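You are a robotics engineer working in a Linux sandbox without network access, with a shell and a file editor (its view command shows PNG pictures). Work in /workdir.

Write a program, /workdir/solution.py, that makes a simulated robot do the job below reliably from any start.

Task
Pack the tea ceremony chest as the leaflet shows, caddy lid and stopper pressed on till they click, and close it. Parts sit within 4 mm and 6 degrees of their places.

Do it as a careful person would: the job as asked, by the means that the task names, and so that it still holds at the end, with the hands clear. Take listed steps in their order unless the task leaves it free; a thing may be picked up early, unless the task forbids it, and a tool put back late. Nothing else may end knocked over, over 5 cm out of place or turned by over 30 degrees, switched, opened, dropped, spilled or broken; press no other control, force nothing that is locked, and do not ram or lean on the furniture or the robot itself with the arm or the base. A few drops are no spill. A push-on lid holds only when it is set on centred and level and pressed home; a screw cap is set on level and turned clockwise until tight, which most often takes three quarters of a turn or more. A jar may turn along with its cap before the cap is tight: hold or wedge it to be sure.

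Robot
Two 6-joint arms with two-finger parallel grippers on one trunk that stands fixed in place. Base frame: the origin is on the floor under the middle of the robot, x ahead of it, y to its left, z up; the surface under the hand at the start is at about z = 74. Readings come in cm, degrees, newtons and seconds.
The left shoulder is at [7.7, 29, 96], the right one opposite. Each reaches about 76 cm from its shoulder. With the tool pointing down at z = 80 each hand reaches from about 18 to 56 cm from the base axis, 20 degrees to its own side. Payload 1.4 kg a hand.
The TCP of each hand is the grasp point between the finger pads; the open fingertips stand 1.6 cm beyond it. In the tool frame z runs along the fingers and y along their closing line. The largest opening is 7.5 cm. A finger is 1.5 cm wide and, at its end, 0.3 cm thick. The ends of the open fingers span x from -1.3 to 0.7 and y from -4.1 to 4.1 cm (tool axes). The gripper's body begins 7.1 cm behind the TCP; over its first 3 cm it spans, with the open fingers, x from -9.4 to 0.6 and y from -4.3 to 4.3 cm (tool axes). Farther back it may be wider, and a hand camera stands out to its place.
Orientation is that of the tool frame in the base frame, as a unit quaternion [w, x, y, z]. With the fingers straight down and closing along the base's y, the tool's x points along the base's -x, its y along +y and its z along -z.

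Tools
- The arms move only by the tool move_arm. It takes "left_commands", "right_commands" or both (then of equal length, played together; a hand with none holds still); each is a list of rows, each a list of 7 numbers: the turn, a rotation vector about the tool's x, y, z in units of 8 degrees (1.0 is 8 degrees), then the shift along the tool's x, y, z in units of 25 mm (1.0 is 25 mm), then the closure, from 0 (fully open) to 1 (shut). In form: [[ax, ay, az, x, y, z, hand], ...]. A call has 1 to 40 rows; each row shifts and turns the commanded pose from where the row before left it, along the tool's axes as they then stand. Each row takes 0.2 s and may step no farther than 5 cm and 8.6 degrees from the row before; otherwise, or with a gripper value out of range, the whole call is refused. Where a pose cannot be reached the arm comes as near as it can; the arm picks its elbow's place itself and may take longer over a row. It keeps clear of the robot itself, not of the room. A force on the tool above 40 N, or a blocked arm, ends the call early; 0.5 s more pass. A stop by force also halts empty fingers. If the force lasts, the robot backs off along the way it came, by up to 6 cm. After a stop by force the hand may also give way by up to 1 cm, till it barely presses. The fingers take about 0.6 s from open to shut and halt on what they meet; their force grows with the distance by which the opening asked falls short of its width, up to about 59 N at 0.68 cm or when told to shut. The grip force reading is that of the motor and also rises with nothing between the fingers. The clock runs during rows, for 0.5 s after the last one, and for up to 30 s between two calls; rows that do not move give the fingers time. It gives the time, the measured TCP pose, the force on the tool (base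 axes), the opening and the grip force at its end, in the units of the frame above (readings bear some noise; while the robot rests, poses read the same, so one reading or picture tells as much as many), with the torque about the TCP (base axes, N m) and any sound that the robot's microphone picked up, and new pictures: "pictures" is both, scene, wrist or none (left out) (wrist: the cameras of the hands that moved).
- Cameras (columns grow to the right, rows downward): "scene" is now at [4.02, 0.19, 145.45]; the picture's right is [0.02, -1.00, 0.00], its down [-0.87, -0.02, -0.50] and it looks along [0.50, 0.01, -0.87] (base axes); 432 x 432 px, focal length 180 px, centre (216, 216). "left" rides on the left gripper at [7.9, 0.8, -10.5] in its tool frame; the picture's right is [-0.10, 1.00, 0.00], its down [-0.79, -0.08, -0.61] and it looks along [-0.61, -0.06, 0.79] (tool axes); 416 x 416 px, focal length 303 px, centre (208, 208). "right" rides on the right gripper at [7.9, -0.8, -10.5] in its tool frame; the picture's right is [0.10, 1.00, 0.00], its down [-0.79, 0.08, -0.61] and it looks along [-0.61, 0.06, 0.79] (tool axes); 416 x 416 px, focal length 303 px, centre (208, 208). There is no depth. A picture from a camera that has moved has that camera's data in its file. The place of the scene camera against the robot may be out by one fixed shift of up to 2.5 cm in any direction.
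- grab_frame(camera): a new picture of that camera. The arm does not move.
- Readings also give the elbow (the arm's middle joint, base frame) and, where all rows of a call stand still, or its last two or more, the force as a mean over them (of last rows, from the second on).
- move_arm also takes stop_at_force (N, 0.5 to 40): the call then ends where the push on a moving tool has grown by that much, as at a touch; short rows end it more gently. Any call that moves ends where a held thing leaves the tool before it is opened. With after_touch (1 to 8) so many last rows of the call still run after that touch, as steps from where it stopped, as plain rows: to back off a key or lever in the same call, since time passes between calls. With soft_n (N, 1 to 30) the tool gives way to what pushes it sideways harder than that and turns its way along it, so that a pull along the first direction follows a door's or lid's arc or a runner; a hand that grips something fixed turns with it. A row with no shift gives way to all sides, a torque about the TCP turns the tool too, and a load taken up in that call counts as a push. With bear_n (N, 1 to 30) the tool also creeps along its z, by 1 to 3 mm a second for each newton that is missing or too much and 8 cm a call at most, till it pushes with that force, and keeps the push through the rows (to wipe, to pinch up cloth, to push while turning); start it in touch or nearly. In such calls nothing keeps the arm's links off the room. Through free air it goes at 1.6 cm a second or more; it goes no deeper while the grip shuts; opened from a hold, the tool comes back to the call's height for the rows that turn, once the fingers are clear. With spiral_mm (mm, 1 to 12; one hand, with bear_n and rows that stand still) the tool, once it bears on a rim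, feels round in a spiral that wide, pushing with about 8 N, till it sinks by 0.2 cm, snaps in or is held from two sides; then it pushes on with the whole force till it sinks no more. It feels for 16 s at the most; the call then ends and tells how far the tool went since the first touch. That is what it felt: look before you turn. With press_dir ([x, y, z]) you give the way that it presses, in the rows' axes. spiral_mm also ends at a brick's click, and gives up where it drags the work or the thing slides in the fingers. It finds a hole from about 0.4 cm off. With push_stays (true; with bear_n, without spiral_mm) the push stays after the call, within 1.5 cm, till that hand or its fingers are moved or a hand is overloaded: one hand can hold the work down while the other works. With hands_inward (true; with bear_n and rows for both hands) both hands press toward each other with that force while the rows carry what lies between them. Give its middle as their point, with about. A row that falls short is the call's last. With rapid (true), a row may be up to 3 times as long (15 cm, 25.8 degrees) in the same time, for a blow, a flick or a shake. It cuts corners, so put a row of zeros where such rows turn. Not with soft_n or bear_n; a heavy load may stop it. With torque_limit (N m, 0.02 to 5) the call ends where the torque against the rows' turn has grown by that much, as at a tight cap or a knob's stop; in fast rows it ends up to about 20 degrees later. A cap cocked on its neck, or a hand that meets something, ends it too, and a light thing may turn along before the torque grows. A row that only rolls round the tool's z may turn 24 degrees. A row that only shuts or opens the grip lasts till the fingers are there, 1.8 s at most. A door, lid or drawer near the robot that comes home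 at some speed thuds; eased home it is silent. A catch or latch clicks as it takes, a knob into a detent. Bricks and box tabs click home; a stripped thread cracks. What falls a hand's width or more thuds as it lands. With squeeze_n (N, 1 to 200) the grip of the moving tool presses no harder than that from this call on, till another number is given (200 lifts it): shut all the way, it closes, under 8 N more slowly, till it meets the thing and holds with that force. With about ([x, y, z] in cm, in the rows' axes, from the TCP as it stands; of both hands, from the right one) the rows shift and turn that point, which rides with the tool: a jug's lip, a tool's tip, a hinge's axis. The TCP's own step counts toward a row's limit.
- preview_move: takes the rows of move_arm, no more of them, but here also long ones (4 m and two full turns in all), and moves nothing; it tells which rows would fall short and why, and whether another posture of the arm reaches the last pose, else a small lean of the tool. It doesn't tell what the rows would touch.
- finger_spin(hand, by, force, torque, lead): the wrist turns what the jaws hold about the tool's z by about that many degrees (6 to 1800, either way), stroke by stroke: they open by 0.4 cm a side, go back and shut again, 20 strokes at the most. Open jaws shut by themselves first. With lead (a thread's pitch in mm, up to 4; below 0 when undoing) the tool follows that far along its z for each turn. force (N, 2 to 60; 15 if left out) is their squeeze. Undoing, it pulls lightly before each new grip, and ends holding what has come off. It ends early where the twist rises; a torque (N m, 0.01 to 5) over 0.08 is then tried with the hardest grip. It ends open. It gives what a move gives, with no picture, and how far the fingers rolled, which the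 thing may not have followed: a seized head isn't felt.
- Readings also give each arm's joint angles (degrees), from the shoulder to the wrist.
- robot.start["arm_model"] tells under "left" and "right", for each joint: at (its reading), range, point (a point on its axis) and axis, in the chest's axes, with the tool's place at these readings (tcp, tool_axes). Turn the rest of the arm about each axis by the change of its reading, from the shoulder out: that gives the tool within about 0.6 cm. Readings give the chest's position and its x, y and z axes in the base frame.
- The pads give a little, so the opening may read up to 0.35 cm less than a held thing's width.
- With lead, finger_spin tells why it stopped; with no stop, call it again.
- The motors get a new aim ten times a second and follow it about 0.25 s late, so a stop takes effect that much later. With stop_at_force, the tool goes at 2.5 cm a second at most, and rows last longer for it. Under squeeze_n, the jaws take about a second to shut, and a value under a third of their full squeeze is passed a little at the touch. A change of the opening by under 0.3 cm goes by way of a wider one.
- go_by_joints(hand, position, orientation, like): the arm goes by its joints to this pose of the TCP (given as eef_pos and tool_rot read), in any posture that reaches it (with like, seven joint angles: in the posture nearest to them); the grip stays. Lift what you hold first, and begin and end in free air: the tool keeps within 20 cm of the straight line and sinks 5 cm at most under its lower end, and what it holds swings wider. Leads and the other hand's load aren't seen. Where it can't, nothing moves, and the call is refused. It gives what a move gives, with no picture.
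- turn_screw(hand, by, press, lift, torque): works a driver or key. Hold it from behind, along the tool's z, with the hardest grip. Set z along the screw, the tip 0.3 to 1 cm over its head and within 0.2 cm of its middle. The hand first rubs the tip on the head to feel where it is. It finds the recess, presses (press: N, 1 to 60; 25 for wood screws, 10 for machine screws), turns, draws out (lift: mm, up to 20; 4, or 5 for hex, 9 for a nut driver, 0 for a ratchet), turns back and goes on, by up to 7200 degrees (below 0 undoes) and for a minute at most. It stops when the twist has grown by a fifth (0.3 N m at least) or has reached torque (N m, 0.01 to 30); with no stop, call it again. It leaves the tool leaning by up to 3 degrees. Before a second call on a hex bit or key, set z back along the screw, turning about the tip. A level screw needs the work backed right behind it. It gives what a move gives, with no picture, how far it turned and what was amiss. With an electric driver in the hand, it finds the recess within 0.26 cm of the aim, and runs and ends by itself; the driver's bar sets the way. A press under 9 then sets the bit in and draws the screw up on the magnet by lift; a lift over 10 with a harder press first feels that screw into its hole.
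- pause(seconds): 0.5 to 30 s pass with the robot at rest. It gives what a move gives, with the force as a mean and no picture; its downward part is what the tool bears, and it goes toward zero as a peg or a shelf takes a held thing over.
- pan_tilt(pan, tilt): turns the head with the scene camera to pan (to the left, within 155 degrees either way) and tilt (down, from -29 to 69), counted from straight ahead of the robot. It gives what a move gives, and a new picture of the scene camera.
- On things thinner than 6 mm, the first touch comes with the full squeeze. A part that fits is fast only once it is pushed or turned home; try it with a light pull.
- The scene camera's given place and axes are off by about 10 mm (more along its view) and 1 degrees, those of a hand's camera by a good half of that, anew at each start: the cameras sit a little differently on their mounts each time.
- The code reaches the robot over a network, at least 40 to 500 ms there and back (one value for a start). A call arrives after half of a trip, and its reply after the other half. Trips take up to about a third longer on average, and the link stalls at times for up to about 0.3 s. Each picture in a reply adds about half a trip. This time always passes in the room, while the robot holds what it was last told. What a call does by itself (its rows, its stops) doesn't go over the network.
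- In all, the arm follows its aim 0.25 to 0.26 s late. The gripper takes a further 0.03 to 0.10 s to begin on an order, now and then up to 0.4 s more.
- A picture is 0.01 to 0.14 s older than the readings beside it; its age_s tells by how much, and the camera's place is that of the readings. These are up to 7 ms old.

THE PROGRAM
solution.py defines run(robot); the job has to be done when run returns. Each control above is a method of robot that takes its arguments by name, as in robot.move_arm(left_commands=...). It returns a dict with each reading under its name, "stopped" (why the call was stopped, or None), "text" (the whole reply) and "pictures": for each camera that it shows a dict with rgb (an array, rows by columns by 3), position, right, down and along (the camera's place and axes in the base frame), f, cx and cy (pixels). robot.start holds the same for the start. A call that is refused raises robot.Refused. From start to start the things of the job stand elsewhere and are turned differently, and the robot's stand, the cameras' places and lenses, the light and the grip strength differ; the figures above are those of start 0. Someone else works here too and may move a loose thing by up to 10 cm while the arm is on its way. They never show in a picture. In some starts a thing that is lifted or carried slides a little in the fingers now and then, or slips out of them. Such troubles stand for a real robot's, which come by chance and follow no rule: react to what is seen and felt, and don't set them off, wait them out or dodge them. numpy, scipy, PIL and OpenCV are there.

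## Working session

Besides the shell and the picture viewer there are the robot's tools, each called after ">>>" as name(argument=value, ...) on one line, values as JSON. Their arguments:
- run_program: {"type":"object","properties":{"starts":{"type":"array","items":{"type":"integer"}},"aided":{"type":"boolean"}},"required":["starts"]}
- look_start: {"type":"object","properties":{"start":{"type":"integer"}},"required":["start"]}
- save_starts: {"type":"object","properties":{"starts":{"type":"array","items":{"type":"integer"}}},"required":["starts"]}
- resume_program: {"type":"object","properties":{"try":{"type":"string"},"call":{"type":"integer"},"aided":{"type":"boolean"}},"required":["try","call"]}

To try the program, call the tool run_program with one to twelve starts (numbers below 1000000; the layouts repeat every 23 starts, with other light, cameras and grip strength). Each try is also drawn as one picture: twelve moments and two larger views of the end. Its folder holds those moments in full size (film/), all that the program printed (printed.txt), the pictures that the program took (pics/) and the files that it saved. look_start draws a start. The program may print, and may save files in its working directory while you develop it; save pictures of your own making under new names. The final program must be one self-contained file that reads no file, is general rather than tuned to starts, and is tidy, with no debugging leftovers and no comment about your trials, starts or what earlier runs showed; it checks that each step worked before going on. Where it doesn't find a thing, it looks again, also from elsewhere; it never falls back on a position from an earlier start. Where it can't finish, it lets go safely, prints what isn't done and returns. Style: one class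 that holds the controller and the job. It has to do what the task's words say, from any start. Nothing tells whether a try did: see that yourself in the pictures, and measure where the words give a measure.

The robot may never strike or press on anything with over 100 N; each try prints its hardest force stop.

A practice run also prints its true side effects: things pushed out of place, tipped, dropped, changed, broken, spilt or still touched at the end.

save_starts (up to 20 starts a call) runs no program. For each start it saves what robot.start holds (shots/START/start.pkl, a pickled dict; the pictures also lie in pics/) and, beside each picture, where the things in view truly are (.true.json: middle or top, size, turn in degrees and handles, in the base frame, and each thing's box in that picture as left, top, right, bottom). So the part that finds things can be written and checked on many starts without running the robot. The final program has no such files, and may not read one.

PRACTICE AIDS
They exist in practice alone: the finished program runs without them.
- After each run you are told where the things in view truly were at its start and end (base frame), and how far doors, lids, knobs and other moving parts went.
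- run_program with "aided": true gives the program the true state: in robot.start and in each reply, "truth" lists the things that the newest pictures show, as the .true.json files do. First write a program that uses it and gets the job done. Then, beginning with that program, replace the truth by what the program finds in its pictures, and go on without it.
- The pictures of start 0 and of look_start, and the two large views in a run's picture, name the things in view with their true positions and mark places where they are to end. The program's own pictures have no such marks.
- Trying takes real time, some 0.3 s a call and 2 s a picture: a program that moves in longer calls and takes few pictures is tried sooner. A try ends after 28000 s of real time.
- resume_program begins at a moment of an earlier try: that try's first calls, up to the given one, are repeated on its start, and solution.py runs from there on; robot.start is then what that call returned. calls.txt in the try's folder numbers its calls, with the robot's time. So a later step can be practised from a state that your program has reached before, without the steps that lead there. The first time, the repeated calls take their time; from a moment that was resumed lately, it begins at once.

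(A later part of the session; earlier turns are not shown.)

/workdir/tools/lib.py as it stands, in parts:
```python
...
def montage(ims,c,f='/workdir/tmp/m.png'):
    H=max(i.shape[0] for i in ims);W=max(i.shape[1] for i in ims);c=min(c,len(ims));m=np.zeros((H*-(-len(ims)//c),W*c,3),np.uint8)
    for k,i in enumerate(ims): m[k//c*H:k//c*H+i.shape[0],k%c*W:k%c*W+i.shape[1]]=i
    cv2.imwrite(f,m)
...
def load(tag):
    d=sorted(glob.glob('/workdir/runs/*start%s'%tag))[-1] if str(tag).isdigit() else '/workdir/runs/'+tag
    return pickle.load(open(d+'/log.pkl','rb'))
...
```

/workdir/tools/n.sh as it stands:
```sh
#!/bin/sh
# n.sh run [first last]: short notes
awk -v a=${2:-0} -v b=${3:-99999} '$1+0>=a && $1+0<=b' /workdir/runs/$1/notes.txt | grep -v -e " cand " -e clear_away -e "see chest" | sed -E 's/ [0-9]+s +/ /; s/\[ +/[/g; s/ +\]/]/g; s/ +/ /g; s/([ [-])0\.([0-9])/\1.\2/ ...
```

```bash
cd /workdir && cat src/z_dev.py src/g_motion.py
```

```text
import pickle as _pk, time as _time, traceback as _tb
np.set_printoptions(precision=2, suppress=True, linewidth=170)
_SH={'tea chest':'chest','matcha bowl':'bowl','purple pad':'pad','red caddy':'caddy','black tube':'tube','bamboo whisk':'whisk','blue sweets jar':'jar','pink holder':'holder','linen roll':'linen','upper tier':'tier','scoop case':'case','folded hand fan':'fan','chest lid':'lid','caddy lid':'cap','straw stopper':'stopper','green work board':'board'}
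_D = Record(notes=[], truth={}, log=[], clock=0, fits=[], snaps={}, P=None, last={})
def _say(*a): _D.notes.append('%d %.0fs ' % (len(_D.log) - 1, _D.clock) + ' '.join(map(str, a)))
class _Rec:
    def __init__(s, robot):
        s._r = robot; s.start = robot.start; s.Refused = robot.Refused; _D.log.append(('start', {}, robot.start))
    def __getattr__(s, n):
        def f(**k):
            try: r = getattr(s._r, n)(**k)
            except Exception as e: _D.log.append((n, k, {'refused': str(e)})); _say('   REFUSED', n, str(e)[:200]); raise
            _D.log.append((n, k, r)); _D.clock = r.get('clock', _D.clock)
            if 'clock' in r and 'left_eef_pos' in r: _D.last = r
            for t in r.get('truth') or []:
                if t['name'] in _SH: _D.truth[_SH[t['name']]] = t
            odd = {a: b for a, b in r.items() if not a.startswith(('left', 'right', 'chest', 'head ')) and a not in ('text', 'clock', 'pictures', 'truth') and b or 'reach' in a}
            if odd and n == 'move_arm': _say('   ODD', str(odd)[:300])
            return r
        return f
def _wrap(name, after=None, before=None):
    f = getattr(Packer, name)
    def g(s, *a, **k):
        n = len(_D.log)
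        if before: before(s, *a, **k)
        try: r = f(s, *a, **k)
        except RuntimeError as e:
            if not getattr(e, 'said', 0): _say('   ERR', name, e); e.said = 1
            raise
        if after: after(s, r, len(_D.log) - n, *a, **k)
        return r
    setattr(Packer, name, g)
_fit = fit
def fit(*a):
    r = _fit(*a); _D.fits.append('%s%.0f/%d' % (a[4][0].hand[0], 100 * r.match, r.count) if r else '-'); return r
def _rel(s, n):
    if n not in PLACES: return ''
    b, at = PLACES[n][:2]; E = pose(-np.array(at)) @ inverse(placed(s.at('chest'), s.at(b)[:3, 3])) @ s.at(n); m = apply(E, PARTS[n].middle)
    o = 'bel %s t%.1f' % (np.r_[m[:2], E[2, 3]], tilt_of(E) / DEG); T = _D.truth
    if not PARTS[n].round: o += ' y%.1f' % (yaw_of(E) / DEG)
    if n in T and b in T and 'chest' in T:
        d = yawed(-(T['chest']['yaw'] + 90) * DEG)[:3, :3] @ np.r_[np.subtract(T[n]['centre'], T[b]['centre'])[:2], T[n]['foot_top_z'][0] - T[b]['foot_top_z'][0]] - at
        o += ' TRUE %s t%d' % (d, T[n]['tilt']) + ('' if PARTS[n].round else ' y%d' % (T[n]['yaw'] - T['chest']['yaw']))
    return o
def _snap(s): _D.snaps[len(_D.log) - 1] = _pk.dumps({k: v for k, v in vars(s).items() if k != 'robot'})
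def _mark(s, what, hand, tool):
    n = s.held(hand)
    _say('  @' + what, 'tool', s.at(hand)[:3, 3] - tool[:3, 3], 'F', _D.last[hand + '_wrist_force'], _rel(s, n) if n and norm((s.at(n) - s.at('chest'))[:2, 3]) < 10 else '')
Packer.mark = _mark
_wrap('confirm', lambda s, r, c, n, v, *a: (_say('    see', n, r, *_D.fits[:-len(v)] or _D.fits, _rel(s, n) if norm((s.at(n) - s.at('chest'))[:2, 3]) < 10 else ''), _snap(s)), lambda *a: _D.fits.clear())
_wrap('settle', lambda s, r, c, h, g, p, *a: _say('    settle', c, apply(s.at(h), np.array(p)) - apply(g, np.array(p))))
_wrap('pick', lambda s, r, c, n, p: _say('  picked', n, r, 'w %.2f' % s.state.opening[p.hand]),
      lambda s, n, p: _say(' pick', n, p.hand, 'h%.1f p%.0f' % (apply(p.tool, PAD)[2], np.arctan2(-p.tool[2, 0], -p.tool[2, 2]) / DEG), 'last' if p.last else 'stage', 'at', s.at(n)[:3, 3], 't%.0f' % (tilt_of(s.at(n)) / DEG), 'TRUE', *[_D.truth.get(n, {}).get(k) for k in ('centre', 'tilt')]))
_wrap('sits', lambda s, r, c, n: c and _say(' SITS', n, r, _rel(s, n)))
_wrap('search', lambda s, r, c, n: _say(' searched', n, c, s.at(n)[:3, 3], 'TRUE', _D.truth.get(n, {}).get('centre')))
_wrap('candidates', lambda s, r, c, n, *a: _say('   cand', n, *['%.2f %s t%.0f' % (f.score, f.pose[:3, 3].round(1), tilt_of(f.pose) / DEG) for f in r[:3]]))
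_wrap('watch', lambda s, r, c, h, *a, **k: r or _say('   NOWATCH', h))
_wrap('persist', None, lambda s, n, step, *a: (step.__name__ != 'pack' or _say('==', n, step.__name__), _snap(s)))
for _n in ('set_down', 'move', 'draw_near', 'recover'): _wrap(_n)
_wrap('park', None, lambda s, h, *a: _say('    park', h, *a))
_wrap('rake', None, lambda s, n: _say(' rake', n))
_run = run
def run(robot):
    t = _time.time()
    try: _run(_Rec(robot))
    except Exception: print(_tb.format_exc()[-160:]); _say(_tb.format_exc()[-900:])
    finally:
        _pk.dump(_D.log, open('log.pkl', 'wb')); _pk.dump(_D.snaps, open('snaps.pkl', 'wb')); open('notes.txt', 'w').write('\n'.join(_D.notes) + '\n')
        print('calls', len(_D.log), 'real %.0f cpu %.0f' % (_time.time() - t, _time.process_time()))
    # ---------------------------------------------------------------------------- motion

    def anchor(self, hand):
        """Give an arm in free air a known command again, by an absolute move to where it is."""
        arm, q = self.arms[hand], self.state.q[hand]
        T = forward(hand, q)[0]
        turn = twist_of(T)[3:]
        quaternion = np.r_[np.cos(norm(turn) / 2), unit(turn) * np.sin(norm(turn) / 2)]
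        with suppress(self.robot.Refused):
            self.note(self.robot.go_by_joints(hand=hand, position=T[:3, 3].tolist(), orientation=quaternion.tolist(),
                                              like=np.insert(q / DEG, 2, 0).tolist()))
            arm.command, arm.lost = q, False

    def send(self, commands, **options):
        """Play a list of joint commands for each of the given hands."""
        rows = {hand: rows_between(hand, [self.arms[hand].command, *path], self.arms[hand].opening)
                for hand, path in commands.items()}
        length, starts = max(map(len, rows.values())), {hand: self.at(hand)[:3, 3] for hand in SIDE}
        for own in rows.values():
            own += [[0.0] * 6 + own[-1][6:]] * (length - len(own))
        for first in range(0, length, 40):
            reply = self.note(self.robot.move_arm(**{hand + "_commands": own[first:first + 40]
                                                     for hand, own in rows.items()}, **options))
            short = bool(reply["stopped"]) or any("out of reach" in key for key in reply)
            if short:
                break
        for hand, path in commands.items():
            arm = self.arms[hand]
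            arm.command = self.state.q[hand] if short else path[-1]
            arm.lost |= short
        for hand, arm in self.arms.items():
            name = self.held(hand)
            if name and self.state.opening[hand] < max(arm.width - 0.6, 0.3 * arm.width):
                back = (starts[hand] - self.at(hand)[:3, 3]) * (1, 1, 0)
                T = shifted(self.at(name), back * 5 / max(norm(back), 10))
                self.put(name, shifted(T, -UP * depth_under(name, T, self.parts(name))), "board")
                self.lose(name, "slipped out of the fingers")
        if short:
            raise RuntimeError("an arm was stopped on its way")
        return reply

    def leads(self, hand, q):
        """How far each joint's command must be ahead of it to move it down, and to move it up."""
        load = strains(hand, q, 0)[2]
        return np.outer([-1, 1], BAND + 0.07 * DEG * abs(load)) + 0.025 * DEG * load + self.arms[hand].leads.T

    def follow(self, paths, free=True, rest=0, **options):
        """Move through lists of motor angles, commanding each joint ahead by its friction."""
        commands, ways, before = {}, {}, self.state.q
        for hand, path in paths.items():
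            commands[hand], way = [], np.zeros(6)
            for q, step in zip(path, np.diff([before[hand], *path], axis=0)):
                way = np.where(abs(step) > 0.02 * DEG, np.sign(step), way * (step * way > 0))
                down, up = self.leads(hand, q)
                commands[hand].append(q + (up + down) / 2 + way * (up - down) / 2)
            commands[hand] += commands[hand][-1:] * rest
            ways[hand] = way
        reply = self.send(commands, **options)
        for hand in paths:
            self.learn_friction(hand, ways[hand], self.state.q[hand] - before[hand], free and not self.state.bearing[hand])
        return reply

    def learn_friction(self, hand, way, gone, free):
        """After a move in free air, note how far behind its command each joint came to rest."""
        arm, q = self.arms[hand], self.state.q[hand]
        keep = np.exp(-0.02 - abs(gone).max() / (60 * DEG))
        arm.leads, arm.doubt = keep * arm.leads, keep ** 2 * arm.doubt + (1 - keep ** 2) * BAND_DOUBT
        for j, misses in enumerate((arm.command - q - self.leads(hand, q)).T):
            slid = abs(gone[j]) > 0.15 * DEG and abs(gone).max() < 4 * DEG
            edge = int((gone[j] if slid else way[j] or misses.sum()) > 0)
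            if free and (slid or way[j] or misses.prod() > 0):
                gain = arm.doubt[j, edge] / (arm.doubt[j, edge, edge] + LANDING[j] ** 2)
                arm.leads[j] += gain * misses[edge]
                arm.doubt[j] -= np.outer(gain, arm.doubt[j, edge])

    def levers(self, hand, point):
        """How each joint shifts a point of the tool and turns the tool, in base axes."""
        tool, _, twists = forward(hand, self.state.q[hand])
        return adjoint(pose(-apply(tool, point))) @ twists

    def settle(self, hand, goal, point, tolerances, tries, slant=UP):
        """Creep up on a tool pose till a point of the tool is close to its place: across a slant, along it, and in angle."""
        wanted = forward(hand, self.reach(hand, goal))[0]
        scale = np.diag(1 / np.repeat(tolerances, (2, 1, 2, 1)))
        scale[:2, 2] = -slant[:2] / tolerances[0]
        for _ in range(tries):
            q = self.state.q[hand]
            tool = forward(hand, q)[0]
            if self.state.bearing[hand]:
                wanted = shifted(wanted, UP * max(apply(tool - wanted, point)[2] + 0.07, 0))
            error = scale @ np.r_[apply(wanted, point) - apply(tool, point), twist_of(wanted @ inverse(tool))[3:]]
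            doubt = np.sqrt(self.arms[hand].doubt.diagonal(0, 1, 2).T + LANDING ** 2)
            step = cheapest_step(scale @ self.levers(hand, point), error, 0.6 * doubt)
            if norm(error) < 1.5 or not step.any():
                break
            self.follow({hand: [q + 0.7 * step, q + step]}, rest=1)

    def reach(self, hand, T):
        q = self.motor_joints(hand, T)
        if joint_room(q) < 0.5 * DEG:
            raise RuntimeError("the %s hand cannot reach %s" % (hand, T[:3, 3].round()))
        return q

    def line(self, hand, *goals, speed=0.35, free=True):
        """Move the tool along straight lines through some poses."""
        path = [self.state.q[hand]]
        for start, goal in zip((self.at(hand), *goals), goals):
            step = twist_of(inverse(start) @ goal)
            path += [self.reach(hand, start @ nudge(step * share)) for share in np.linspace(0, 1, 7)[1:]]
        self.make_way(hand, path[2::2], ARM_GAP - 0.8)
        self.follow({hand: paced(hand, path, speed)}, free, rest=1)

    def safe_height(self):
        """The height above which nothing stands, wherever the parts are."""
        return self.at(self.box)[2, 3] + RIMS[self.box] if self.box in self.nodes else TABLE + 10

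    def route(self, hand, goal):
        """The lowest arched joint path to a goal that keeps the hand and its load clear of the parts, and well above them."""
        name, start, base = self.held(hand), self.state.q[hand], self.at(hand + " base")
        balls, parts, best = hand_balls(self.state.opening[hand]), self.parts(*self.contents(hand)), (-1.0, None)
        if name:
            balls = np.vstack([balls, np.pad(apply(self.nodes[name].local, PARTS[name].points), ((0, 0), (0, 1)))])
        for height in TABLE + np.arange(6, 37, 2):
            path = rounded(hand, [start, raised(hand, start, height), raised(hand, goal, height), goal])
            tools = np.array([base @ forward(hand, q + self.arms[hand].errors[0])[0] for q in path])
            points, away = apply(tools, balls[:, :3]), norm(tools[:, None, :2, 3] - tools[[0, -1], :2, 3])
            room = np.min([clearance(points, parts) - balls[:, 3], body_gaps(tools, balls) + 3,
                           2 + (points[..., 2] - self.safe_height()) / 4], -1)
            spare = (room - np.minimum(2.5, (room[:, None, [0, -1]] + 0.25 * away - 0.3).min(-1))).min()
            best = max(best, (spare, path), key=lambda pair: pair[0])
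            if spare >= 0:
                break
        if best[1] is None:
            raise RuntimeError("the %s hand has no free way" % hand)
        return best[1]

    def arm_gap(self, hand, path, others=()):
        """How near an arm comes, along a joint path, to the other one: as it stands, and at some other angles."""
        own, other = (np.vstack([arm_balls(arm, q, OPEN_HAND) for q in angles])
                      for arm, angles in ((hand, path), (OTHER[hand], [self.state.q[OTHER[hand]], *others])))
        return (cdist(own[:, :3], other[:, :3]) - own[:, 3:] - other[:, 3]).min()

    def make_way(self, hand, path, gap):
        """Park the other arm if it is idle and near a joint path of this one."""
        for outward in (15, 55):
            if not self.held(OTHER[hand]) and self.arm_gap(hand, path) < gap:
                self.park(OTHER[hand], outward)

    def travel(self, hand, T):
        """Take a hand over the parts to a pose."""
        if self.arms[hand].lost:
            self.anchor(hand)
        path = self.route(hand, self.reach(hand, T))
        self.make_way(hand, path, ARM_GAP)
        self.follow({hand: paced(hand, path, 0.6 if self.held(hand) else 0.9)}, rest=1)
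        self.anchor(hand)

    def park(self, hand, outward=15):
        """Swing an idle arm out to its own side, by the way that leaves it most room."""
        if self.arms[hand].lost:
            self.anchor(hand)
        q, goal = self.state.q[hand], joints_for(hand, parked(hand, outward))
        up, out = raised(hand, q, TABLE + 17) - q, np.eye(6)[0] * np.clip(goal[0] - q[0], -25 * DEG, 0)

        def room(path):
            tools = np.array([self.at(hand) @ inverse(forward(hand, q)[0]) @ forward(hand, step)[0] for step in path])
            return min(self.arm_gap(hand, path) - 1.5, gaps(tools, OPEN_HAND, self.parts()).min(), 2)

        paths = [rounded(hand, [q, q + first, q + up + out, goal]) for first in (up, up + out / 3, up + out, out / 3, out)]
        self.follow({hand: paced(hand, max(paths, key=lambda path: room(path[2:]) + room(path[6:])))})

    def set_opening(self, hand, opening):
        self.arms[hand].opening = min(opening, WIDE)
        self.send({hand: [self.arms[hand].command]}, squeeze_n=SQUEEZE)

    def relax(self, hand):
        """Take the strain off an arm that bears on something."""
        self.send({hand: [self.state.q[hand]]})
```

```bash
cd /workdir/tools && cat t_fallen.py; cat dbg_plan.py | head -40; cat lib.py | head -60; ./n.sh 028_start16 540 590 | tail -40; tail -22 /workdir/runs/028_start16/notes.txt
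```

```text
from t_plan import *
import collections
def states(s):
    f=f'/workdir/tmp/st{s}.pkl'
    if not os.path.exists(f):
        P=Sim(Fake());P.W=world(s%23);P.rng=np.random.default_rng(s);P.out=[];S={};mv=P.move
        def move(n,b,sp):
            if b!='board' and n not in S: S[n]=pickle.dumps({k:v for k,v in vars(P).items() if k not in('robot','move','troubles')})
            return mv(n,b,sp)
        P.move=move;P.work();pickle.dump(S,open(f,'wb'))
    return pickle.load(open(f,'rb'))
TILT=dict(whisk=96,caddy=85)
def case(a):
    s,n,kind,seed=a;P=Sim(Fake());vars(P).update(pickle.loads(states(s)[n]));P.out=[];rng=np.random.default_rng([s,seed,len(n),ord(n[0])]);parts=P.parts(n);sh=PARTS[n]
    lib.print=lambda *x:P.out.append('!'+' '.join(map(str,x))[14:50]);t=time.time()
    for _ in range(3000):
        c=P.at(n)[:3,3]+rng.normal(size=3)*[6,6,0] if kind!='in' else P.at('chest')[:3,3]+rng.uniform(-1,1,3)*[6,9,0]
        tilt=180 if kind=='over' else 0 if kind=='up' or n in('pad','cap','bowl','tier','lid') else TILT.get(n,90)
        T=about_middle(n,np.r_[c[:2],95],yawed(rng.uniform(0,7))@pose(turn=(0,tilt*DEG,0)));T=shifted(T,-UP*depth_under(n,T,parts));p=apply(T,sh.points);g=ground(parts['board'],p)
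        if kind=='in':
            T=shifted(T,-UP*min(0,clearance(p,parts).min()))
            if p[:,2].min()<77.2: break
        elif 27<c[0]<70 and np.ptp(g)==0 and p[:,2].min()<g[0]+.1: T=shifted(T,UP*(g[0]-p[:,2].min()));break
    else: return a,None,''
    P.put(n,T,'board');ok=True
    try: P.persist(n,P.pack,7)
    except RuntimeError: ok=False
    o=[x for k,x in enumerate(P.out) if x not in P.out[max(0,k-3):k]]
    return a,ok,'%s ax%s gap%.1f %.0fs '%(c[:2].round(),T[:2,2].round(1),min(distance(m,W,p).min() for m,W in parts.items() if m!='board'),time.time()-t)+' '.join(o)
if __name__=='__main__':
    from multiprocessing import Pool
    kind=sys.argv[1];names=sys.argv[2].split(',');L=list(map(int,sys.argv[3:])) or [0,3,5,11,13,18,19,22];Pool(2).map(states,L,1);R=collections.defaultdict(list)
    for a,ok,o in Pool(2).imap(case,[(s,n,kind,0) for n in names for s in L]):
        R[a[1]].append('-' if ok is None else str(o.count(':')) if ok else 'X')
        if ok is False or 'v' in os.environ: print(*a[:2],o[:170],flush=True)
    print(*['%s %s |'%(n,''.join(r)) for n,r in R.items()])
from t_plan import *
def upto(a,name):
    P=Sim(Fake());P.W=world(a%23);P.rng=np.random.default_rng(a);P.out=[];f=P.pack
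    def pack(n):
        if n==name and (n!='tube' or P.chest_left_at.any()): raise StopIteration
        if n==name:
            if P.draw_near('chest'): raise StopIteration
            return False
        return f(n)
    P.pack=pack;P.witness=lambda *a:0
    try: P.work()
    except StopIteration: pass
    return P
def desc(W,k): G=W.tools[k];return '%.1f/%.0f'%(apply(G,PAD)[2],np.arctan2(-G[2,0],-G[2,2])/DEG)
def show(P,n,T,lab,sl=False):
    W=grips(n,sl);o=P.options(n,T,W).min(-1)
    for h in (0,1): print(lab,'LR'[h],*['%s=%.1f'%(desc(W,k),o[h,k]) for k in np.flatnonzero(np.isfinite(o[h]))][:16])
if __name__=='__main__':
    for a in sys.argv[1:]:
        s,n=a.split(':');P=upto(int(s),n);b,sp=P.place(n);print('==',a,P.at(n)[:3,3],P.at(n)[:3,2],round(yaw_of(P.at(n))/DEG),'board',P.at('board')[:2,3])
        show(P,n,P.at(n),'here');show(P,n,P.at(b)@sp,'goal')
        print('near',{k:round(float(distance(k,T,apply(P.at(n),PARTS[n].points)).min()),1) for k,T in P.parts(n).items() if distance(k,T,apply(P.at(n),PARTS[n].points)).min()<6})
import sys,glob,pickle,time,os
sys.path.insert(0,'/workdir/tools')
os.environ['OMP_NUM_THREADS']='1';os.environ['OPENBLAS_NUM_THREADS']='1'
_s=''.join(open(f).read() for f in sorted(glob.glob('/workdir/src/[a-y]_*.py')));open('/workdir/tmp/all.py','w').write(_s);exec(compile(_s,'/workdir/tmp/all.py','exec'));cv2.setNumThreads(1)
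np.set_printoptions(precision=2,suppress=True,linewidth=170)
A=np.array
def overlay(view,traces,s=2,crop=None):
    im=cv2.resize(view.rgb.clip(0,255).astype(np.uint8),None,fx=s,fy=s,interpolation=cv2.INTER_CUBIC)[:,:,::-1].copy()
    for t in traces:
        for u,o in zip(t.pixels,t.outline):
            x,y=np.round((u+.5)*s-.5).astype(int);im[y:y+1+(s>1.5),x:x+1+(s>1.5)]=(255,0,255) if o else (255,255,0)
    return im
def montage(ims,c,f='/workdir/tmp/m.png'):
    H=max(i.shape[0] for i in ims);W=max(i.shape[1] for i in ims);c=min(c,len(ims));m=np.zeros((H*-(-len(ims)//c),W*c,3),np.uint8)
    for k,i in enumerate(ims): m[k//c*H:k//c*H+i.shape[0],k%c*W:k%c*W+i.shape[1]]=i
    cv2.imwrite(f,m)
def qpose(r,h):
    from scipy.spatial.transform import Rotation as Rot
    w,x,y,z=r[h+'_tool_rot'];return pose(r[h+'_eef_pos'],Rot.from_quat([x,y,z,w]).as_rotvec())
def rawview(pic,T):
    cl=np.pad(np.ones(np.array(pic['rgb'].shape[:2])-6,np.float32),3)
    return Record(rgb=cv2.GaussianBlur(pic['rgb'].astype(np.float32),(0,0),.6),pose=T,focal=pic['f'],centre=A([pic['cx'],pic['cy']])-.5,clear=cl,gains=np.ones(3))

SH={'tea chest':'chest','matcha bowl':'bowl','purple pad':'pad','red caddy':'caddy','black tube':'tube','bamboo whisk':'whisk','blue sweets jar':'jar','pink holder':'holder','linen roll':'linen','upper tier':'tier','scoop case':'case','folded hand fan':'fan','chest lid':'lid','caddy lid':'cap','straw stopper':'stopper','green work board':'board'}
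def load(tag):
    d=sorted(glob.glob('/workdir/runs/*start%s'%tag))[-1] if str(tag).isdigit() else '/workdir/runs/'+tag
    return pickle.load(open(d+'/log.pkl','rb'))
def first_truth(l):
    T={}
    for n,k,r in l[::-1]:
        for t in r.get('truth') or []:
            if t['name'] in SH: T[SH[t['name']]]=t
    return T
def tpose(n,t):
    z=t['foot_top_z'][0];return yawed((t['yaw']+90)*DEG*(not PARTS[n].round),[*t['centre'][:2],z])

sys.modules['__main__'].Refused=type('Refused',(Exception,),{})
551 searched linen 70 [70.9 1.04 74.42] TRUE [54.4, -46.5, 77.0]
551 pick linen left h4.8 p-55 stage at [70.9 1.04 74.42] t74 TRUE [54.4, -46.5, 77.0] 0
554 see linen False l42/51 l42/47 
554 ERR pick the linen is not where it was
583 NOWATCH right
583 NOWATCH left
583 NOWATCH right
583 NOWATCH left
583 NOWATCH right
583 NOWATCH left
583 ERR persist the linen could not be brought to its place
584 park right
585 park left
499 772s    cand linen 0.41 [ 66.7 -17.   75.7] t85 0.37 [ 68.1 -17.4  74.4] t74 0.21 [ 69.4 -18.4  75.5] t30
508 789s    cand linen 0.40 [67.2 -8.7 75.2] t84 0.25 [70.3 -5.3 75. ] t30 0.22 [72.  -5.5 74.7] t73
524 848s    cand linen 0.43 [70.   5.1 76. ] t104 0.32 [ 70.  -10.2  75.3] t93 0.29 [ 67.1 -32.2  75.2] t89
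533 877s    cand linen 0.47 [70.5  6.8 76.1] t106 0.22 [66.2  0.3 76.1] t46
542 893s    cand linen 0.44 [ 67.4 -10.1  75. ] t83 0.31 [65.7 -7.7 79. ] t30 0.26 [66.9 -6.6 75.1] t14
551 914s    cand linen 0.26 [ 67.  -36.1  75.3] t86 0.21 [ 60.9 -40.9  74.9] t90
551 914s  searched linen 70 [70.9   1.04 74.42] TRUE [54.4, -46.5, 77.0]
551 914s  pick linen left h4.8 p-55 stage at [70.9   1.04 74.42] t74 TRUE [54.4, -46.5, 77.0] 0
554 933s     see linen False l42/51 l42/47 
554 933s    ERR pick the linen is not where it was
565 951s    cand linen 0.48 [69.5 21.  75. ] t89 0.42 [66.4 15.3 78.6] t93 0.25 [74.   2.6 75.3] t96
574 970s    cand linen 0.41 [67.7 17.2 78.6] t135 0.41 [71.2 20.6 74.7] t92 0.34 [73.2 19.8 80.1] t151
583 992s    cand linen 0.48 [70.  20.  74.4] t91 0.47 [65.1 20.1 78.9] t89 0.39 [65.1 10.3 78.9] t89
583 992s    NOWATCH right
583 992s    NOWATCH left
583 992s    NOWATCH right
583 992s    NOWATCH left
583 992s    NOWATCH right
583 992s    NOWATCH left
583 992s    ERR persist the linen could not be brought to its place
584 1001s     park right
585 1005s     park left
```

```bash
cd /workdir/tools && cat full.py snapview.py | head -60; grep -n "linen" ../runs/028_start16/notes.txt | head -20 | cut -c1-190; cat ../src/c_colour.py ../src/c_where.py
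```

```text
from snapview import *
ims=[]
for a in sys.argv[1:]:
    tag,*I=a.split(':');log=load(tag)
    for i in map(int,I):
        P=restore(tag,i)
        for v in views_at(P,log,i): ims.append(overlay(v,[trace(n,PARTS[n].edges,T,v,P.parts()) for n,T in P.parts().items()],1.25))
montage(ims,3)
from lib import *
import lib
def restore(tag,i):
    S=pickle.load(open('/workdir/runs/%s/snaps.pkl'%tag,'rb'));k=max(j for j in S if j<=i)
    P=Packer.__new__(Packer);vars(P).update(pickle.loads(S[k]));return P
def views_at(P,log,i):
    out=[]
    while log[i][0]=='grab_frame': out=P.views_of(log[i][2])+out;i-=1
    return out
def crop(P,v,names,size=400,pad=1.25,T=None,marks=True):
    n=names[0];T=P.at(n) if T is None else T;c=project(v,apply(T,PARTS[n].points));m=(c.min(0)+c.max(0))/2;r=max(np.ptp(c,axis=0).max()/2*pad,25);s=size/2/r
    im=cv2.warpAffine((255*(v.rgb/255).clip(0,1)**.7).astype(np.uint8)[...,::-1],A([[s,0,size/2-s*m[0]],[0,s,size/2-s*m[1]]]),(size,size),flags=cv2.INTER_CUBIC)
    for k,x in enumerate(names if marks else []):
        t=trace(x,PARTS[x].edges,T if k==0 else P.at(x),v,{**P.parts(),n:T})
        for u in t.pixels: cv2.circle(im,tuple(((u-m)*s+size/2).round().astype(int).tolist()),1,[(255,0,255),(255,255,0),(0,255,0)][min(k,2)],-1)
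    return im
if __name__=='__main__':
    tag=sys.argv[1];names=sys.argv[2].split(',');log=load(tag);ims=[]
    for i in map(int,sys.argv[3:]):
        P=restore(tag,i)
        for v in views_at(P,log,i): ims.append(crop(P,v,names,int(os.environ.get('size',380)),float(os.environ.get('pad',1.35))))
    montage(ims,4)
15:14 46s    cand linen 0.37 [ 67.8 -12.5  74.3] t51 0.28 [ 54.8 -41.1  74.2] t90 0.25 [ 31.2 -26.5  74.2] t91
16:14 46s    cand linen 0.37 [ 67.8 -12.5  74.3] t51 0.28 [ 54.8 -41.1  74.2] t90 0.25 [ 31.2 -26.5  74.2] t91
17:23 86s    cand linen 0.62 [ 65.1 -19.   85.9] t158 0.54 [ 61.8 -15.7  79.8] t126 0.51 [ 65.7 -15.1  84. ] t84
252:424 636s == linen pack
253:424 636s  pick linen right h4.8 p60 last at [ 62.95 -18.83  80.3 ] t22 TRUE [54.4, -46.5, 77.0] 0
254:427 642s     see linen True r89/87 
255:427 642s   picked linen False w 4.06
256:427 642s  pick linen right h4.8 p65 stage at [ 63.28 -18.48  80.76] t28 TRUE [54.4, -46.5, 77.0] 0
257:430 646s     see linen True r91/89 
258:432 648s     see linen True r12/103 r85/98 
259:433 649s   picked linen False w 4.06
260:433 649s  pick linen right h4.8 p65 stage at [ 64.19 -19.12  80.1 ] t27 TRUE [54.4, -46.5, 77.0] 0
261:436 653s     see linen True r91/93 
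262:438 656s     see linen True r9/103 r83/98 
263:439 658s   picked linen False w 4.06
264:439 658s  pick linen right h4.8 p65 stage at [ 64.48 -19.6   79.76] t29 TRUE [54.4, -46.5, 77.0] 0
265:442 661s     see linen True r80/79 
266:444 664s     see linen True r50/102 r82/93 
267:445 666s   picked linen False w 4.06
268:445 666s  pick linen right h4.8 p70 stage at [ 64.65 -18.7   79.77] t32 TRUE [54.4, -46.5, 77.0] 0
# Ranges of log red/green, log blue/green and log brightness, once the board has BOARD_COLOUR.
BOARD_COLOUR = np.array([103.0, 124.0, 109.0])
COLOURS = {
    "green": [(-0.35, -0.09), (-0.30, 0.02), (3.0, 5.2)],
    "wood": [(-0.03, 0.35), (-0.65, -0.03), (3.2, 9.0)],
    "celadon": [(-0.13, -0.02), (-0.26, 0.02), (4.1, 9.0)],
    "purple": [(0.12, 0.70), (0.22, 1.20), (2.5, 9.0)],
    "blue": [(-0.70, -0.02), (0.12, 1.20), (2.5, 9.0)],
    "tea": [(-0.50, -0.05), (-1.50, -0.45), (3.0, 9.0)],
    "red": [(0.55, 3.00), (-0.30, 0.08), (2.5, 9.0)],
    "orange": [(0.40, 1.00), (-1.80, -0.26), (3.0, 9.0)],
    "brown": [(0.14, 0.48), (-0.42, -0.07), (2.8, 5.0)],
    "pink": [(0.14, 0.75), (-0.10, 0.18), (3.0, 9.0)],
    "black": [(-0.40, 0.35), (-0.35, 0.35), (0.0, 3.6)],
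    "grey": [(-0.12, 0.15), (-0.25, 0.25), (3.4, 4.5)],
    "straw": [(0.00, 0.50), (-1.20, -0.36), (3.4, 9.0)],
    "white": [(-0.06, 0.07), (-0.07, 0.12), (4.3, 9.0)],
}


def likeness(rgb, colours):
    """How well pixels agree with any of some named colours, in 0..1."""
    r, g, b = np.moveaxis(np.log(rgb + 8, dtype=np.float32), -1, 0)
    measures = (r - g, 0.04), (b - g, 0.04), ((r + g + b) / 3, 0.5)
    margins = [np.min([np.minimum(value - low, high - value) / soft
                       for (value, soft), (low, high) in zip(measures, COLOURS[colour])], 0) for colour in colours]
    return np.minimum(np.clip(np.add(margins, 0.5), 0, 1).sum(0), 1)


def white_balance(views):
    """Gains that give the green board its standard colour in one camera's views."""
    rgb = np.vstack([flatten(view, view.rgb, TABLE)[flatten(view, view.clear, TABLE) > 0.9] for view in views])
    r, g, b = np.log(rgb + 8).T
    green = (r + b - 2 * g < -0.22) & (r - g < -0.03) & (b - g > -0.35) & (g > 4)
    return BOARD_COLOUR / np.median(rgb[green], 0) if green.sum() > 200 else np.ones(3)


# The map of the table on which parts are searched: rows run along x and columns along y.
MAP_CORNER = np.array([16.0, -78.0])
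MAP_CELL = 0.3
MAP_SHAPE = (216, 512)
MAP_POINTS = MAP_CORNER + MAP_CELL * np.moveaxis(np.indices(MAP_SHAPE), 0, -1)

# A fit with this score needs no second look.
SURE = 0.56


def flatten(view, image, height):
    """An image of a view, laid out on the map as if all it shows were at one height."""
    x, y, z, origin = inverse(view.pose)[:3].T
    plane = np.c_[MAP_CELL * y, MAP_CELL * x, origin + MAP_CORNER[0] * x + MAP_CORNER[1] * y + height * z]
    lens = np.array([[view.focal, 0, view.centre[0]], [0, view.focal, view.centre[1]], [0, 0, 1]])
    flat = cv2.warpPerspective(image, lens @ plane, MAP_SHAPE[::-1], flags=cv2.INTER_LINEAR | cv2.WARP_INVERSE_MAP)
    rows, columns = np.ogrid[:MAP_SHAPE[0], :MAP_SHAPE[1]]
    flat[plane[2, 0] * columns + plane[2, 1] * rows + plane[2, 2] < 3] = 0
    return flat


def blurred(image, size):
    return cv2.GaussianBlur(image, (0, 0), size / MAP_CELL)


def summits(score, count, apart):
    """The highest cells of a map that lie some way apart."""
    tops = np.argwhere((score == cv2.dilate(score, np.ones((int(2 * apart / MAP_CELL),) * 2))) & (score > 0))
    return [tuple(cell) for cell in sorted(tops, key=lambda cell: -score[tuple(cell)])[:count]]


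def beyond_sides(name, yaw):
    """How far map cells round a part's middle lie beyond its long sides, and beyond its short ones."""
    half = PARTS[name].high[:2]
    cells = int(1.15 * norm(half) / MAP_CELL)
    span = np.arange(-cells, cells + 1) * MAP_CELL
    local = (span[:, None] + 1j * span) * np.exp(-1j * yaw)
    return abs(local.real) - half[0], abs(local.imag) - half[1]


def best_matches(pairs, height):
    """Level poses at which a map agrees best with a pattern; pairs holds the two for each yaw."""
    scores = [cv2.filter2D(np.float32(image), -1, np.float32(pattern), borderType=cv2.BORDER_CONSTANT)
              for image, pattern in pairs.values()]
    yaws = np.array(list(pairs))[np.argmax(scores, 0)]
    return [yawed(yaws[cell], (*MAP_POINTS[cell], height)) for cell in summits(np.max(scores, 0), 4, 1.0)]


def board_guesses(views):
    """Poses at which the board's outline takes in most of the green that some views show."""
    green = sum(flatten(view, view.clear * likeness(view.rgb * view.gains, ["green"]), TABLE + 1) for view in views)
    share = green / (0.5 + sum(flatten(view, view.clear, TABLE + 1) for view in views))
    outside = {yaw: np.maximum(*beyond_sides("board", yaw)) for yaw in np.arange(-32, 33, 8) * DEG}
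    return best_matches({yaw: (blurred(share, 1.5), 2 * (far < 0) - (far < 7)) for yaw, far in outside.items()}, TABLE)


def rectangle_guesses(name, views, height):
    """Poses at which the straight edges of some views, laid out at a height, frame a part."""
    total, seen, pairs = 0, 0.7, {}
    for view in views:
        clear = cv2.erode(flatten(view, view.clear, height), np.ones((3, 3)))
        dx, dy = np.gradient(flatten(view, view.rgb, height), axis=(0, 1))
        doubled = ((dx + 1j * dy) ** 2).sum(-1)
        total, seen = total + clear * doubled / (abs(doubled) + 300), seen + clear
    for yaw in np.arange(-90, 90, 3) * DEG:
        x, y = beyond_sides(name, yaw)
        pairs[yaw] = (total / seen * np.exp(-2j * yaw)).real, np.sign(x - y) * np.exp(-4.5 * np.maximum(x, y) ** 2)
    return best_matches(pairs, height)


def unexplained(view, known):
    """Where a view shows neither the robot nor a known part."""
    free = np.ones_like(view.clear)
    for name, T in known.items():
        for body in PARTS[name].solids[name == "board":]:
            fill_hull(free, view, apply(T, body.edges[::3, :3]), 0)
    return view.clear * cv2.erode(free, np.ones((5, 5)))


def colour_spots(name, views, known, wanted):
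    """Points that look like a part in all views, each with the heading of its patch's long side."""
    shape, layers = PARTS[name], []
    masks = [unexplained(view, known) for view in views]
    images = [np.dstack([mask * likeness(view.rgb * view.gains, shape.colours), mask])
              for view, mask in zip(views, masks)]
    heights = TABLE + np.array([0.9, 1.9, 3.0, 4.5, 6.0, 8.0, 11.0])
    for height in heights:
        like, seen = np.moveaxis(sum(flatten(view, image, height) for view, image in zip(views, images)), -1, 0)
        near, far = (blurred(like, size) / (blurred(seen, size) + 0.8) for size in (0.4 * shape.high[0], 1.5 * shape.high[0] + 1))
        layers.append((near - far) * wanted * (1 if height < TABLE + 1 + shape.high[2] else 0.6))
    score, spots = np.max(layers, 0), []
    for cell in summits(score, 5, 2.0):
        level = np.argmax([layer[cell] for layer in layers])
        patches = cv2.connectedComponents((layers[level] > 0.4 * score[cell]).astype(np.uint8))[1]
        patch = np.argwhere(patches == patches[cell]).astype(np.float32)
        middle, sides, angle = cv2.minAreaRect(patch)
        if score[cell] > 0.03:
            spots.append((np.r_[MAP_CORNER + np.array(middle) * MAP_CELL, heights[level]],
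                          (angle + 90 * (sides[0] > sides[1])) * DEG))
    return spots


def about_middle(name, middle, turn):
    """The pose of a part that has its middle at a point and is turned like another pose."""
    return placed(turn, middle - turn[:3, :3] @ PARTS[name].middle)


def turned_over(name, T, turn):
    """A part's pose after a turn about its middle, given in its own axes."""
    return T @ pose(PARTS[name].middle, turn) @ pose(-PARTS[name].middle)


def in_sight(points, view, known):
    return ((sample(view.clear, project(view, points)) > 0.99) & ~hidden(points, view.pose[:3, 3], known)
            & ((points - view.pose[:3, 3]) @ view.pose[:3, 2] > 2))


def colour_shares(name, T, views, known):
    """How much of a part at a pose has its colours in the views, how much of its patches, and of its surroundings."""
    shape, like, seen = PARTS[name], np.array([0.0, 2.0, 0.0]), np.array([1e-6, 2.0, 1e-6])
    for view in views:
        lines, sight = trace(name, shape.solids[0].edges, T, view, {}), unit(view.pose[:3, 3] - apply(T, shape.middle))
        probes = [(2, (lines.pixels + 6 * lines.normal)[lines.outline], shape.colours)]
        for k, local, colours in [(0, 0.8 * (shape.points - shape.middle) + shape.middle, shape.colours)] + [
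                (1, piece.points, piece.colours) for piece in shape.patches if sight @ T[:3, :3] @ piece.normal > 0.4]:
            points = apply(T, local)
            probes.append((k, project(view, points[in_sight(points, view, known)]), colours))
        for k, pixels, colours in probes:
            like[k] += likeness(sample(view.rgb, pixels) * view.gains, colours).sum()
            seen[k] += len(pixels)
    return like / seen


def credit(name, found, views, known):
    """How much speaks for a fit: its edges and colours, that it is in plain sight, and that it rests on something."""
    body, patches, around = colour_shares(name, found.pose, views, known)
    gap = abs(clearance(apply(found.pose, PARTS[name].points), known).min())
    factors = [0.5 + 1.5 * body, 1 if name in MARKS else 0.55 + 0.7 * patches, 1.15 - 0.6 * around,
               0.45 + 0.7 * found.share, 1.2 - 0.5 * gap, 1 if name in REVERSIBLE else 1.8 + found.pose[2, 2]]
    return (found.match + 0.4 * found.detail) * found.count / (found.count + 15) * np.clip(factors, 0.55, 1).prod()


def best_pose(name, guesses, shift, turn, views, known):
    """Fit a resting part from several guesses, and the best of them again."""
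    shape, fits = PARTS[name], []
    for keep, narrow in ((5, 1.0), (3, 0.5), (1, 0.25)):
        spread = scatter(shift, turn, pose(shape.middle)) * narrow ** 2
        fits = [found for found in (fit(name, shape.edges, T, spread, views, known, 2.0) for T in guesses) if found]
        for found in fits:
            found.score = credit(name, found, views, known)
        fits = sorted(fits, key=lambda found: -found.score)[:keep]
        guesses = [found.pose for found in fits]
        if len(guesses) == 5 and shape.round:
            guesses.append(turned_over(name, guesses[0], (np.pi, 0, 0)))
    return fits


def best_views(name, point, views, known):
    """The few views that show the surroundings of a point best."""
    around = point + 0.7 * PARTS[name].high[0] * directions(20) * (1, 1, 0.3)
    worth = [in_sight(around, view, known).mean() / norm(point - view.pose[:3, 3]) for view in views]
    return [views[k] for k in np.argsort(worth)[::-1][:4] if worth[k] > 0.4 * max(worth)]


def tumbled_guesses(name, last, views, known):
    """Poses near a box's last one, level or not, at which its rim lies on edges that no known part explains."""
    rng, (x, y, _) = np.random.default_rng(0), PARTS[name].high
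    corners = np.array([[x, y, 0], [-x, y, 0], [-x, -y, 0], [x, -y, 0]])
    rim, fields = np.linspace(corners, np.roll(corners, 1, 0), 8, axis=1).reshape(-1, 3), []
    for view in views:
        rows, columns = np.gradient(view.rgb, axis=(0, 1))
        doubled, free = ((columns + 1j * rows) ** 2).sum(-1), view.clear.copy()
        for other, T in known.items():
            for pixel in trace(other, PARTS[other].edges, T, view, known).pixels.round().astype(int):
                cv2.circle(free, pixel.tolist(), 4, 0, -1)
        doubled *= free / (abs(doubled) + 60)
        fields.append(np.dstack([doubled.real, doubled.imag]).astype(np.float32))
    twists = rng.normal(size=(40000, 6)) * [4.5, 4.5, 0, 0.3, 0.3, 0.25] + np.r_[last[:2, 3], np.zeros(4)]
    twists[:, 2] = RIMS[name] + rng.uniform(TABLE, min(last[2, 3] + 2, TABLE + 13), len(twists))
    twists[::3, 2:5] = RIMS[name] + last[2, 3], 0, 0
    for blur, keep in ((7, 1500), (5, 800), (3.5, 400), (2.5, 200), (1.8, 200)):
        poses = np.array([nudge(twist) for twist in twists]) @ yawed(yaw_of(last))
        score = np.zeros((len(poses), 4))
        for view, field in zip(views, fields):
            pixels = project(view, apply(poses, rim)).reshape(-1, 4, 8, 2)
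            run = (unit(pixels[:, :, -1] - pixels[:, :, 0]) @ [1, -1j]) ** 2
            found = sample(cv2.GaussianBlur(field, (0, 0), blur), pixels).mean(2) @ [1, 1j]
            score = score - (found * run).real
        best = np.argsort(-np.sqrt(score.clip(0) + 0.02).sum(1))[:keep]
        twists = np.repeat(twists[best], 12, 0) + rng.normal(size=(12 * keep, 6)) * np.repeat([0.06, 0.008], 3) * blur
    return list(poses[best[[0, 10, 50, 150]]])


def box_fits(name, views, known, last):
    """Fits of a wooden box wherever the views show a level rectangle of its size, and near its last pose."""
    guesses = [T for T in rectangle_guesses(name, views, TABLE + 0.7 + RIMS[name])
               if all(norm((T - known[box])[:2, 3]) > 12 for box in RIMS if box in known)]
    if last is not None:
        guesses += tumbled_guesses(name, last, best_views(name, last[:3, 3], views, {}), known)
    return [found for T in guesses for found in best_pose(name, [T @ pose(-UP * RIMS[name])], 0.6, 2 * DEG,
                                                          best_views(name, T[:3, 3], views, known), known)]


def small_fits(name, views, known, wanted):
    """The best fit of a small part at each place where the views show its colours: outside the boxes first."""
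    shape, fits = PARTS[name], []
    for masked in (known, {other: T for other, T in known.items() if other not in (*RIMS, "bowl")}):
        for point, yaw in colour_spots(name, views, masked, wanted):
            column = np.linspace((*point[:2], TABLE + 14), (*point[:2], TABLE), 281)
            foot, some = column[np.argmax(clearance(column, known) < 0.02)], best_views(name, point, views, known)
            middle = np.r_[point[:2], max(foot[2] + min(shape.high[0], shape.middle[2]), point[2] - 1.5)]
            slides = [pose((0, along, 0)) for along in ((0,) if shape.round else (-4.5, -2.2, 0, 2.2, 4.5))]
            turns = ([swung(np.eye(4), UP, axis + 1e-6) for axis in directions(36)] if shape.round
                     else [yawed(yaw) @ pose(turn=(0, roll * DEG, 0)) for roll in (-25, 0, 25)])
            upright = best_pose(name, [yawed(yaw, foot) @ slide for slide in slides],
                                (0.7, 0.7, 0.2), (DEG, DEG, 3 * DEG), some, known)
            leaning = best_pose(name, [about_middle(name, middle, turn) @ slide for turn in turns for slide in slides],
                                0.8, 14 * DEG if shape.round else (4 * DEG, 10 * DEG, 3 * DEG), some, known)
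            for found in leaning:
                found.score -= 0.03
            fits += sorted(upright + leaning, key=lambda found: found.score)[-1:]
            if name in MARKS and upright + leaning:
                T = fits[-1].pose = right_way_round(name, fits[-1].pose, views, known)
                sign = colour_shares(name, T, some, known)[1] if shape.patches else mark_strength(name, T, views, known)
                fits[-1].score += 0.3 * (sign - 0.6)
            if fits and fits[-1].score > SURE + 0.05:
                break
        if any(found.score > 0.35 for found in fits):
            break
    for found in fits:
        if name == "holder" and abs(found.pose[2, 2]) < 0.5:
            evidence = hollowness(name, found.pose, views, known)
            found.pose = turned_over(name, found.pose, (np.pi * (evidence < 0), 0, 0))
            found.score = min(found.score, SURE - 0.05 + abs(evidence) / 4)
    return fits


def hollowness(name, T, views, known):
    """How much some views speak for a lying cup being open at its top: the open end is the darker one."""
    shape, evidence = PARTS[name], 0.0
    for view in views:
        for side in (-1, 1):
            points = apply(T, np.vstack([(1 + side) * shape.middle, 0.9 * shape.points + 0.1 * shape.middle]))
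            facing = side * unit(view.pose[:3, 3] - points[0]) @ T[:3, 2]
            if facing > 0.15 and in_sight(points[:1], view, known).all():
                light = sample(view.rgb, project(view, points)).mean(1) + 1
                evidence += side * facing * np.clip(np.log(0.32 * np.percentile(light, 75) / light[0]), -0.5, 0.5)
    return evidence


def mark_strength(name, T, views, known):
    """How clearly some view shows a part's mark, if the part has this pose."""
    along, art = MARKS[name]
    pattern = cv2.resize(np.array([["#+. ".index(cell) for cell in row] for row in art], np.float32), None, fx=2, fy=2)
    pattern = (pattern - pattern.mean()) / pattern.std() / pattern.size
    x, y = (0.05 * (size / 2 - 0.5 - np.arange(size)) for size in np.add(pattern.shape, (8, 14)))
    points = apply(T, np.stack(np.broadcast_arrays(x[:, None], y + along, PARTS[name].high[2]), -1))
    best = 0.0
    for view in views:
        facing = unit(view.pose[:3, 3] - points[0, 0]) @ T[:3, 2]
        if facing > 0.35 and in_sight(points[::5, ::5].reshape(-1, 3), view, known).all():
            blue = sample(view.rgb, project(view, points))[..., 2].copy()
            agreement = cv2.matchTemplate(blue, pattern, cv2.TM_CCOEFF_NORMED)
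            contrast = abs(cv2.matchTemplate(blue, pattern, cv2.TM_CCORR))
            best = max(best, (agreement * contrast / (contrast + 1.5)).max())
    return best


def right_way_round(name, T, views, known):
    """Among the poses with the same outline, the one that suits a part's mark and patches best."""
    poses = [turned_over(name, T @ yawed(yaw), (0, roll * DEG, 0)) for yaw in (0, np.pi) for roll in (0, 90, 180, 270)]
    return max(poses, key=lambda other: max(mark_strength(name, other, views, known), 0.4) + 0.01 * other[2, 2]
               + colour_shares(name, other, views, known)[1])
```

```bash
cd /workdir/tools && sed -n 1,20p ../runs/028_start16/notes.txt | cut -c1-150; rm -f ../tmp/m.png; python - <<'E'
from lib import *
log=load('028_start16');ims=[]
for i,(n,k,r) in enumerate(log[:24]):
    for h,p in (r.get('pictures') or {}).items():
        if h=='right' or i>14: 
            im=p['rgb'][...,::-1].copy();cv2.putText(im,'%d %s'%(i,h),(5,20),0,.7,(0,0,255),2);ims.append(cv2.resize(im,(330,330)))
montage(ims,5)
E
```

```text
14 46s    cand chest 0.69 [57.6 -2.9 75.1] t0 0.31 [61.2 -6.5 75. ] t0 0.30 [61.4  0.7 75.1] t1
14 46s    cand tier 0.56 [57.5 22.3 75.1] t0 0.21 [39.1 -1.9 74.1] t1 0.21 [39.  -3.8 74.2] t1
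14 46s    cand lid 0.81 [39.6 -3.  74.9] t0 0.25 [42.9 -3.  75. ] t0
14 46s    cand bowl 0.62 [ 59.6 -22.1  75. ] t2
14 46s    cand pad 0.88 [ 60.5 -43.6  74. ] t1
14 46s    cand jar 0.79 [ 33.9 -17.9  75.1] t0
14 46s    cand caddy 0.79 [ 46.5 -19.   75. ] t1 0.34 [ 67.2 -40.8  76.8] t171
14 46s    cand cap 0.60 [ 67.3 -40.4  74.6] t17
14 46s    cand fan 0.86 [36.4 20.8 75. ] t0
14 46s    cand holder 0.75 [45.6 11.5 75. ] t0
14 46s    cand case 0.74 [45.1 24.6 75.1] t1
14 46s    cand tube 0.57 [ 43.4 -45.4  73.9] t1
14 46s    cand whisk 0.72 [ 38.3 -27.2  75. ] t0
14 46s    cand stopper 0.80 [ 56.6 -37.1  75. ] t2
14 46s    cand linen 0.37 [ 67.8 -12.5  74.3] t51 0.28 [ 54.8 -41.1  74.2] t90 0.25 [ 31.2 -26.5  74.2] t91
14 46s    cand linen 0.37 [ 67.8 -12.5  74.3] t51 0.28 [ 54.8 -41.1  74.2] t90 0.25 [ 31.2 -26.5  74.2] t91
23 86s    cand linen 0.62 [ 65.1 -19.   85.9] t158 0.54 [ 61.8 -15.7  79.8] t126 0.51 [ 65.7 -15.1  84. ] t84
23 86s  pick lid right h2.3 p15 last at [39.59 -3.   74.98] t0 TRUE [40.0, -3.0, 76.3] 0
26 96s     see lid True r89/259 
28 99s     see lid True r82/264 
```

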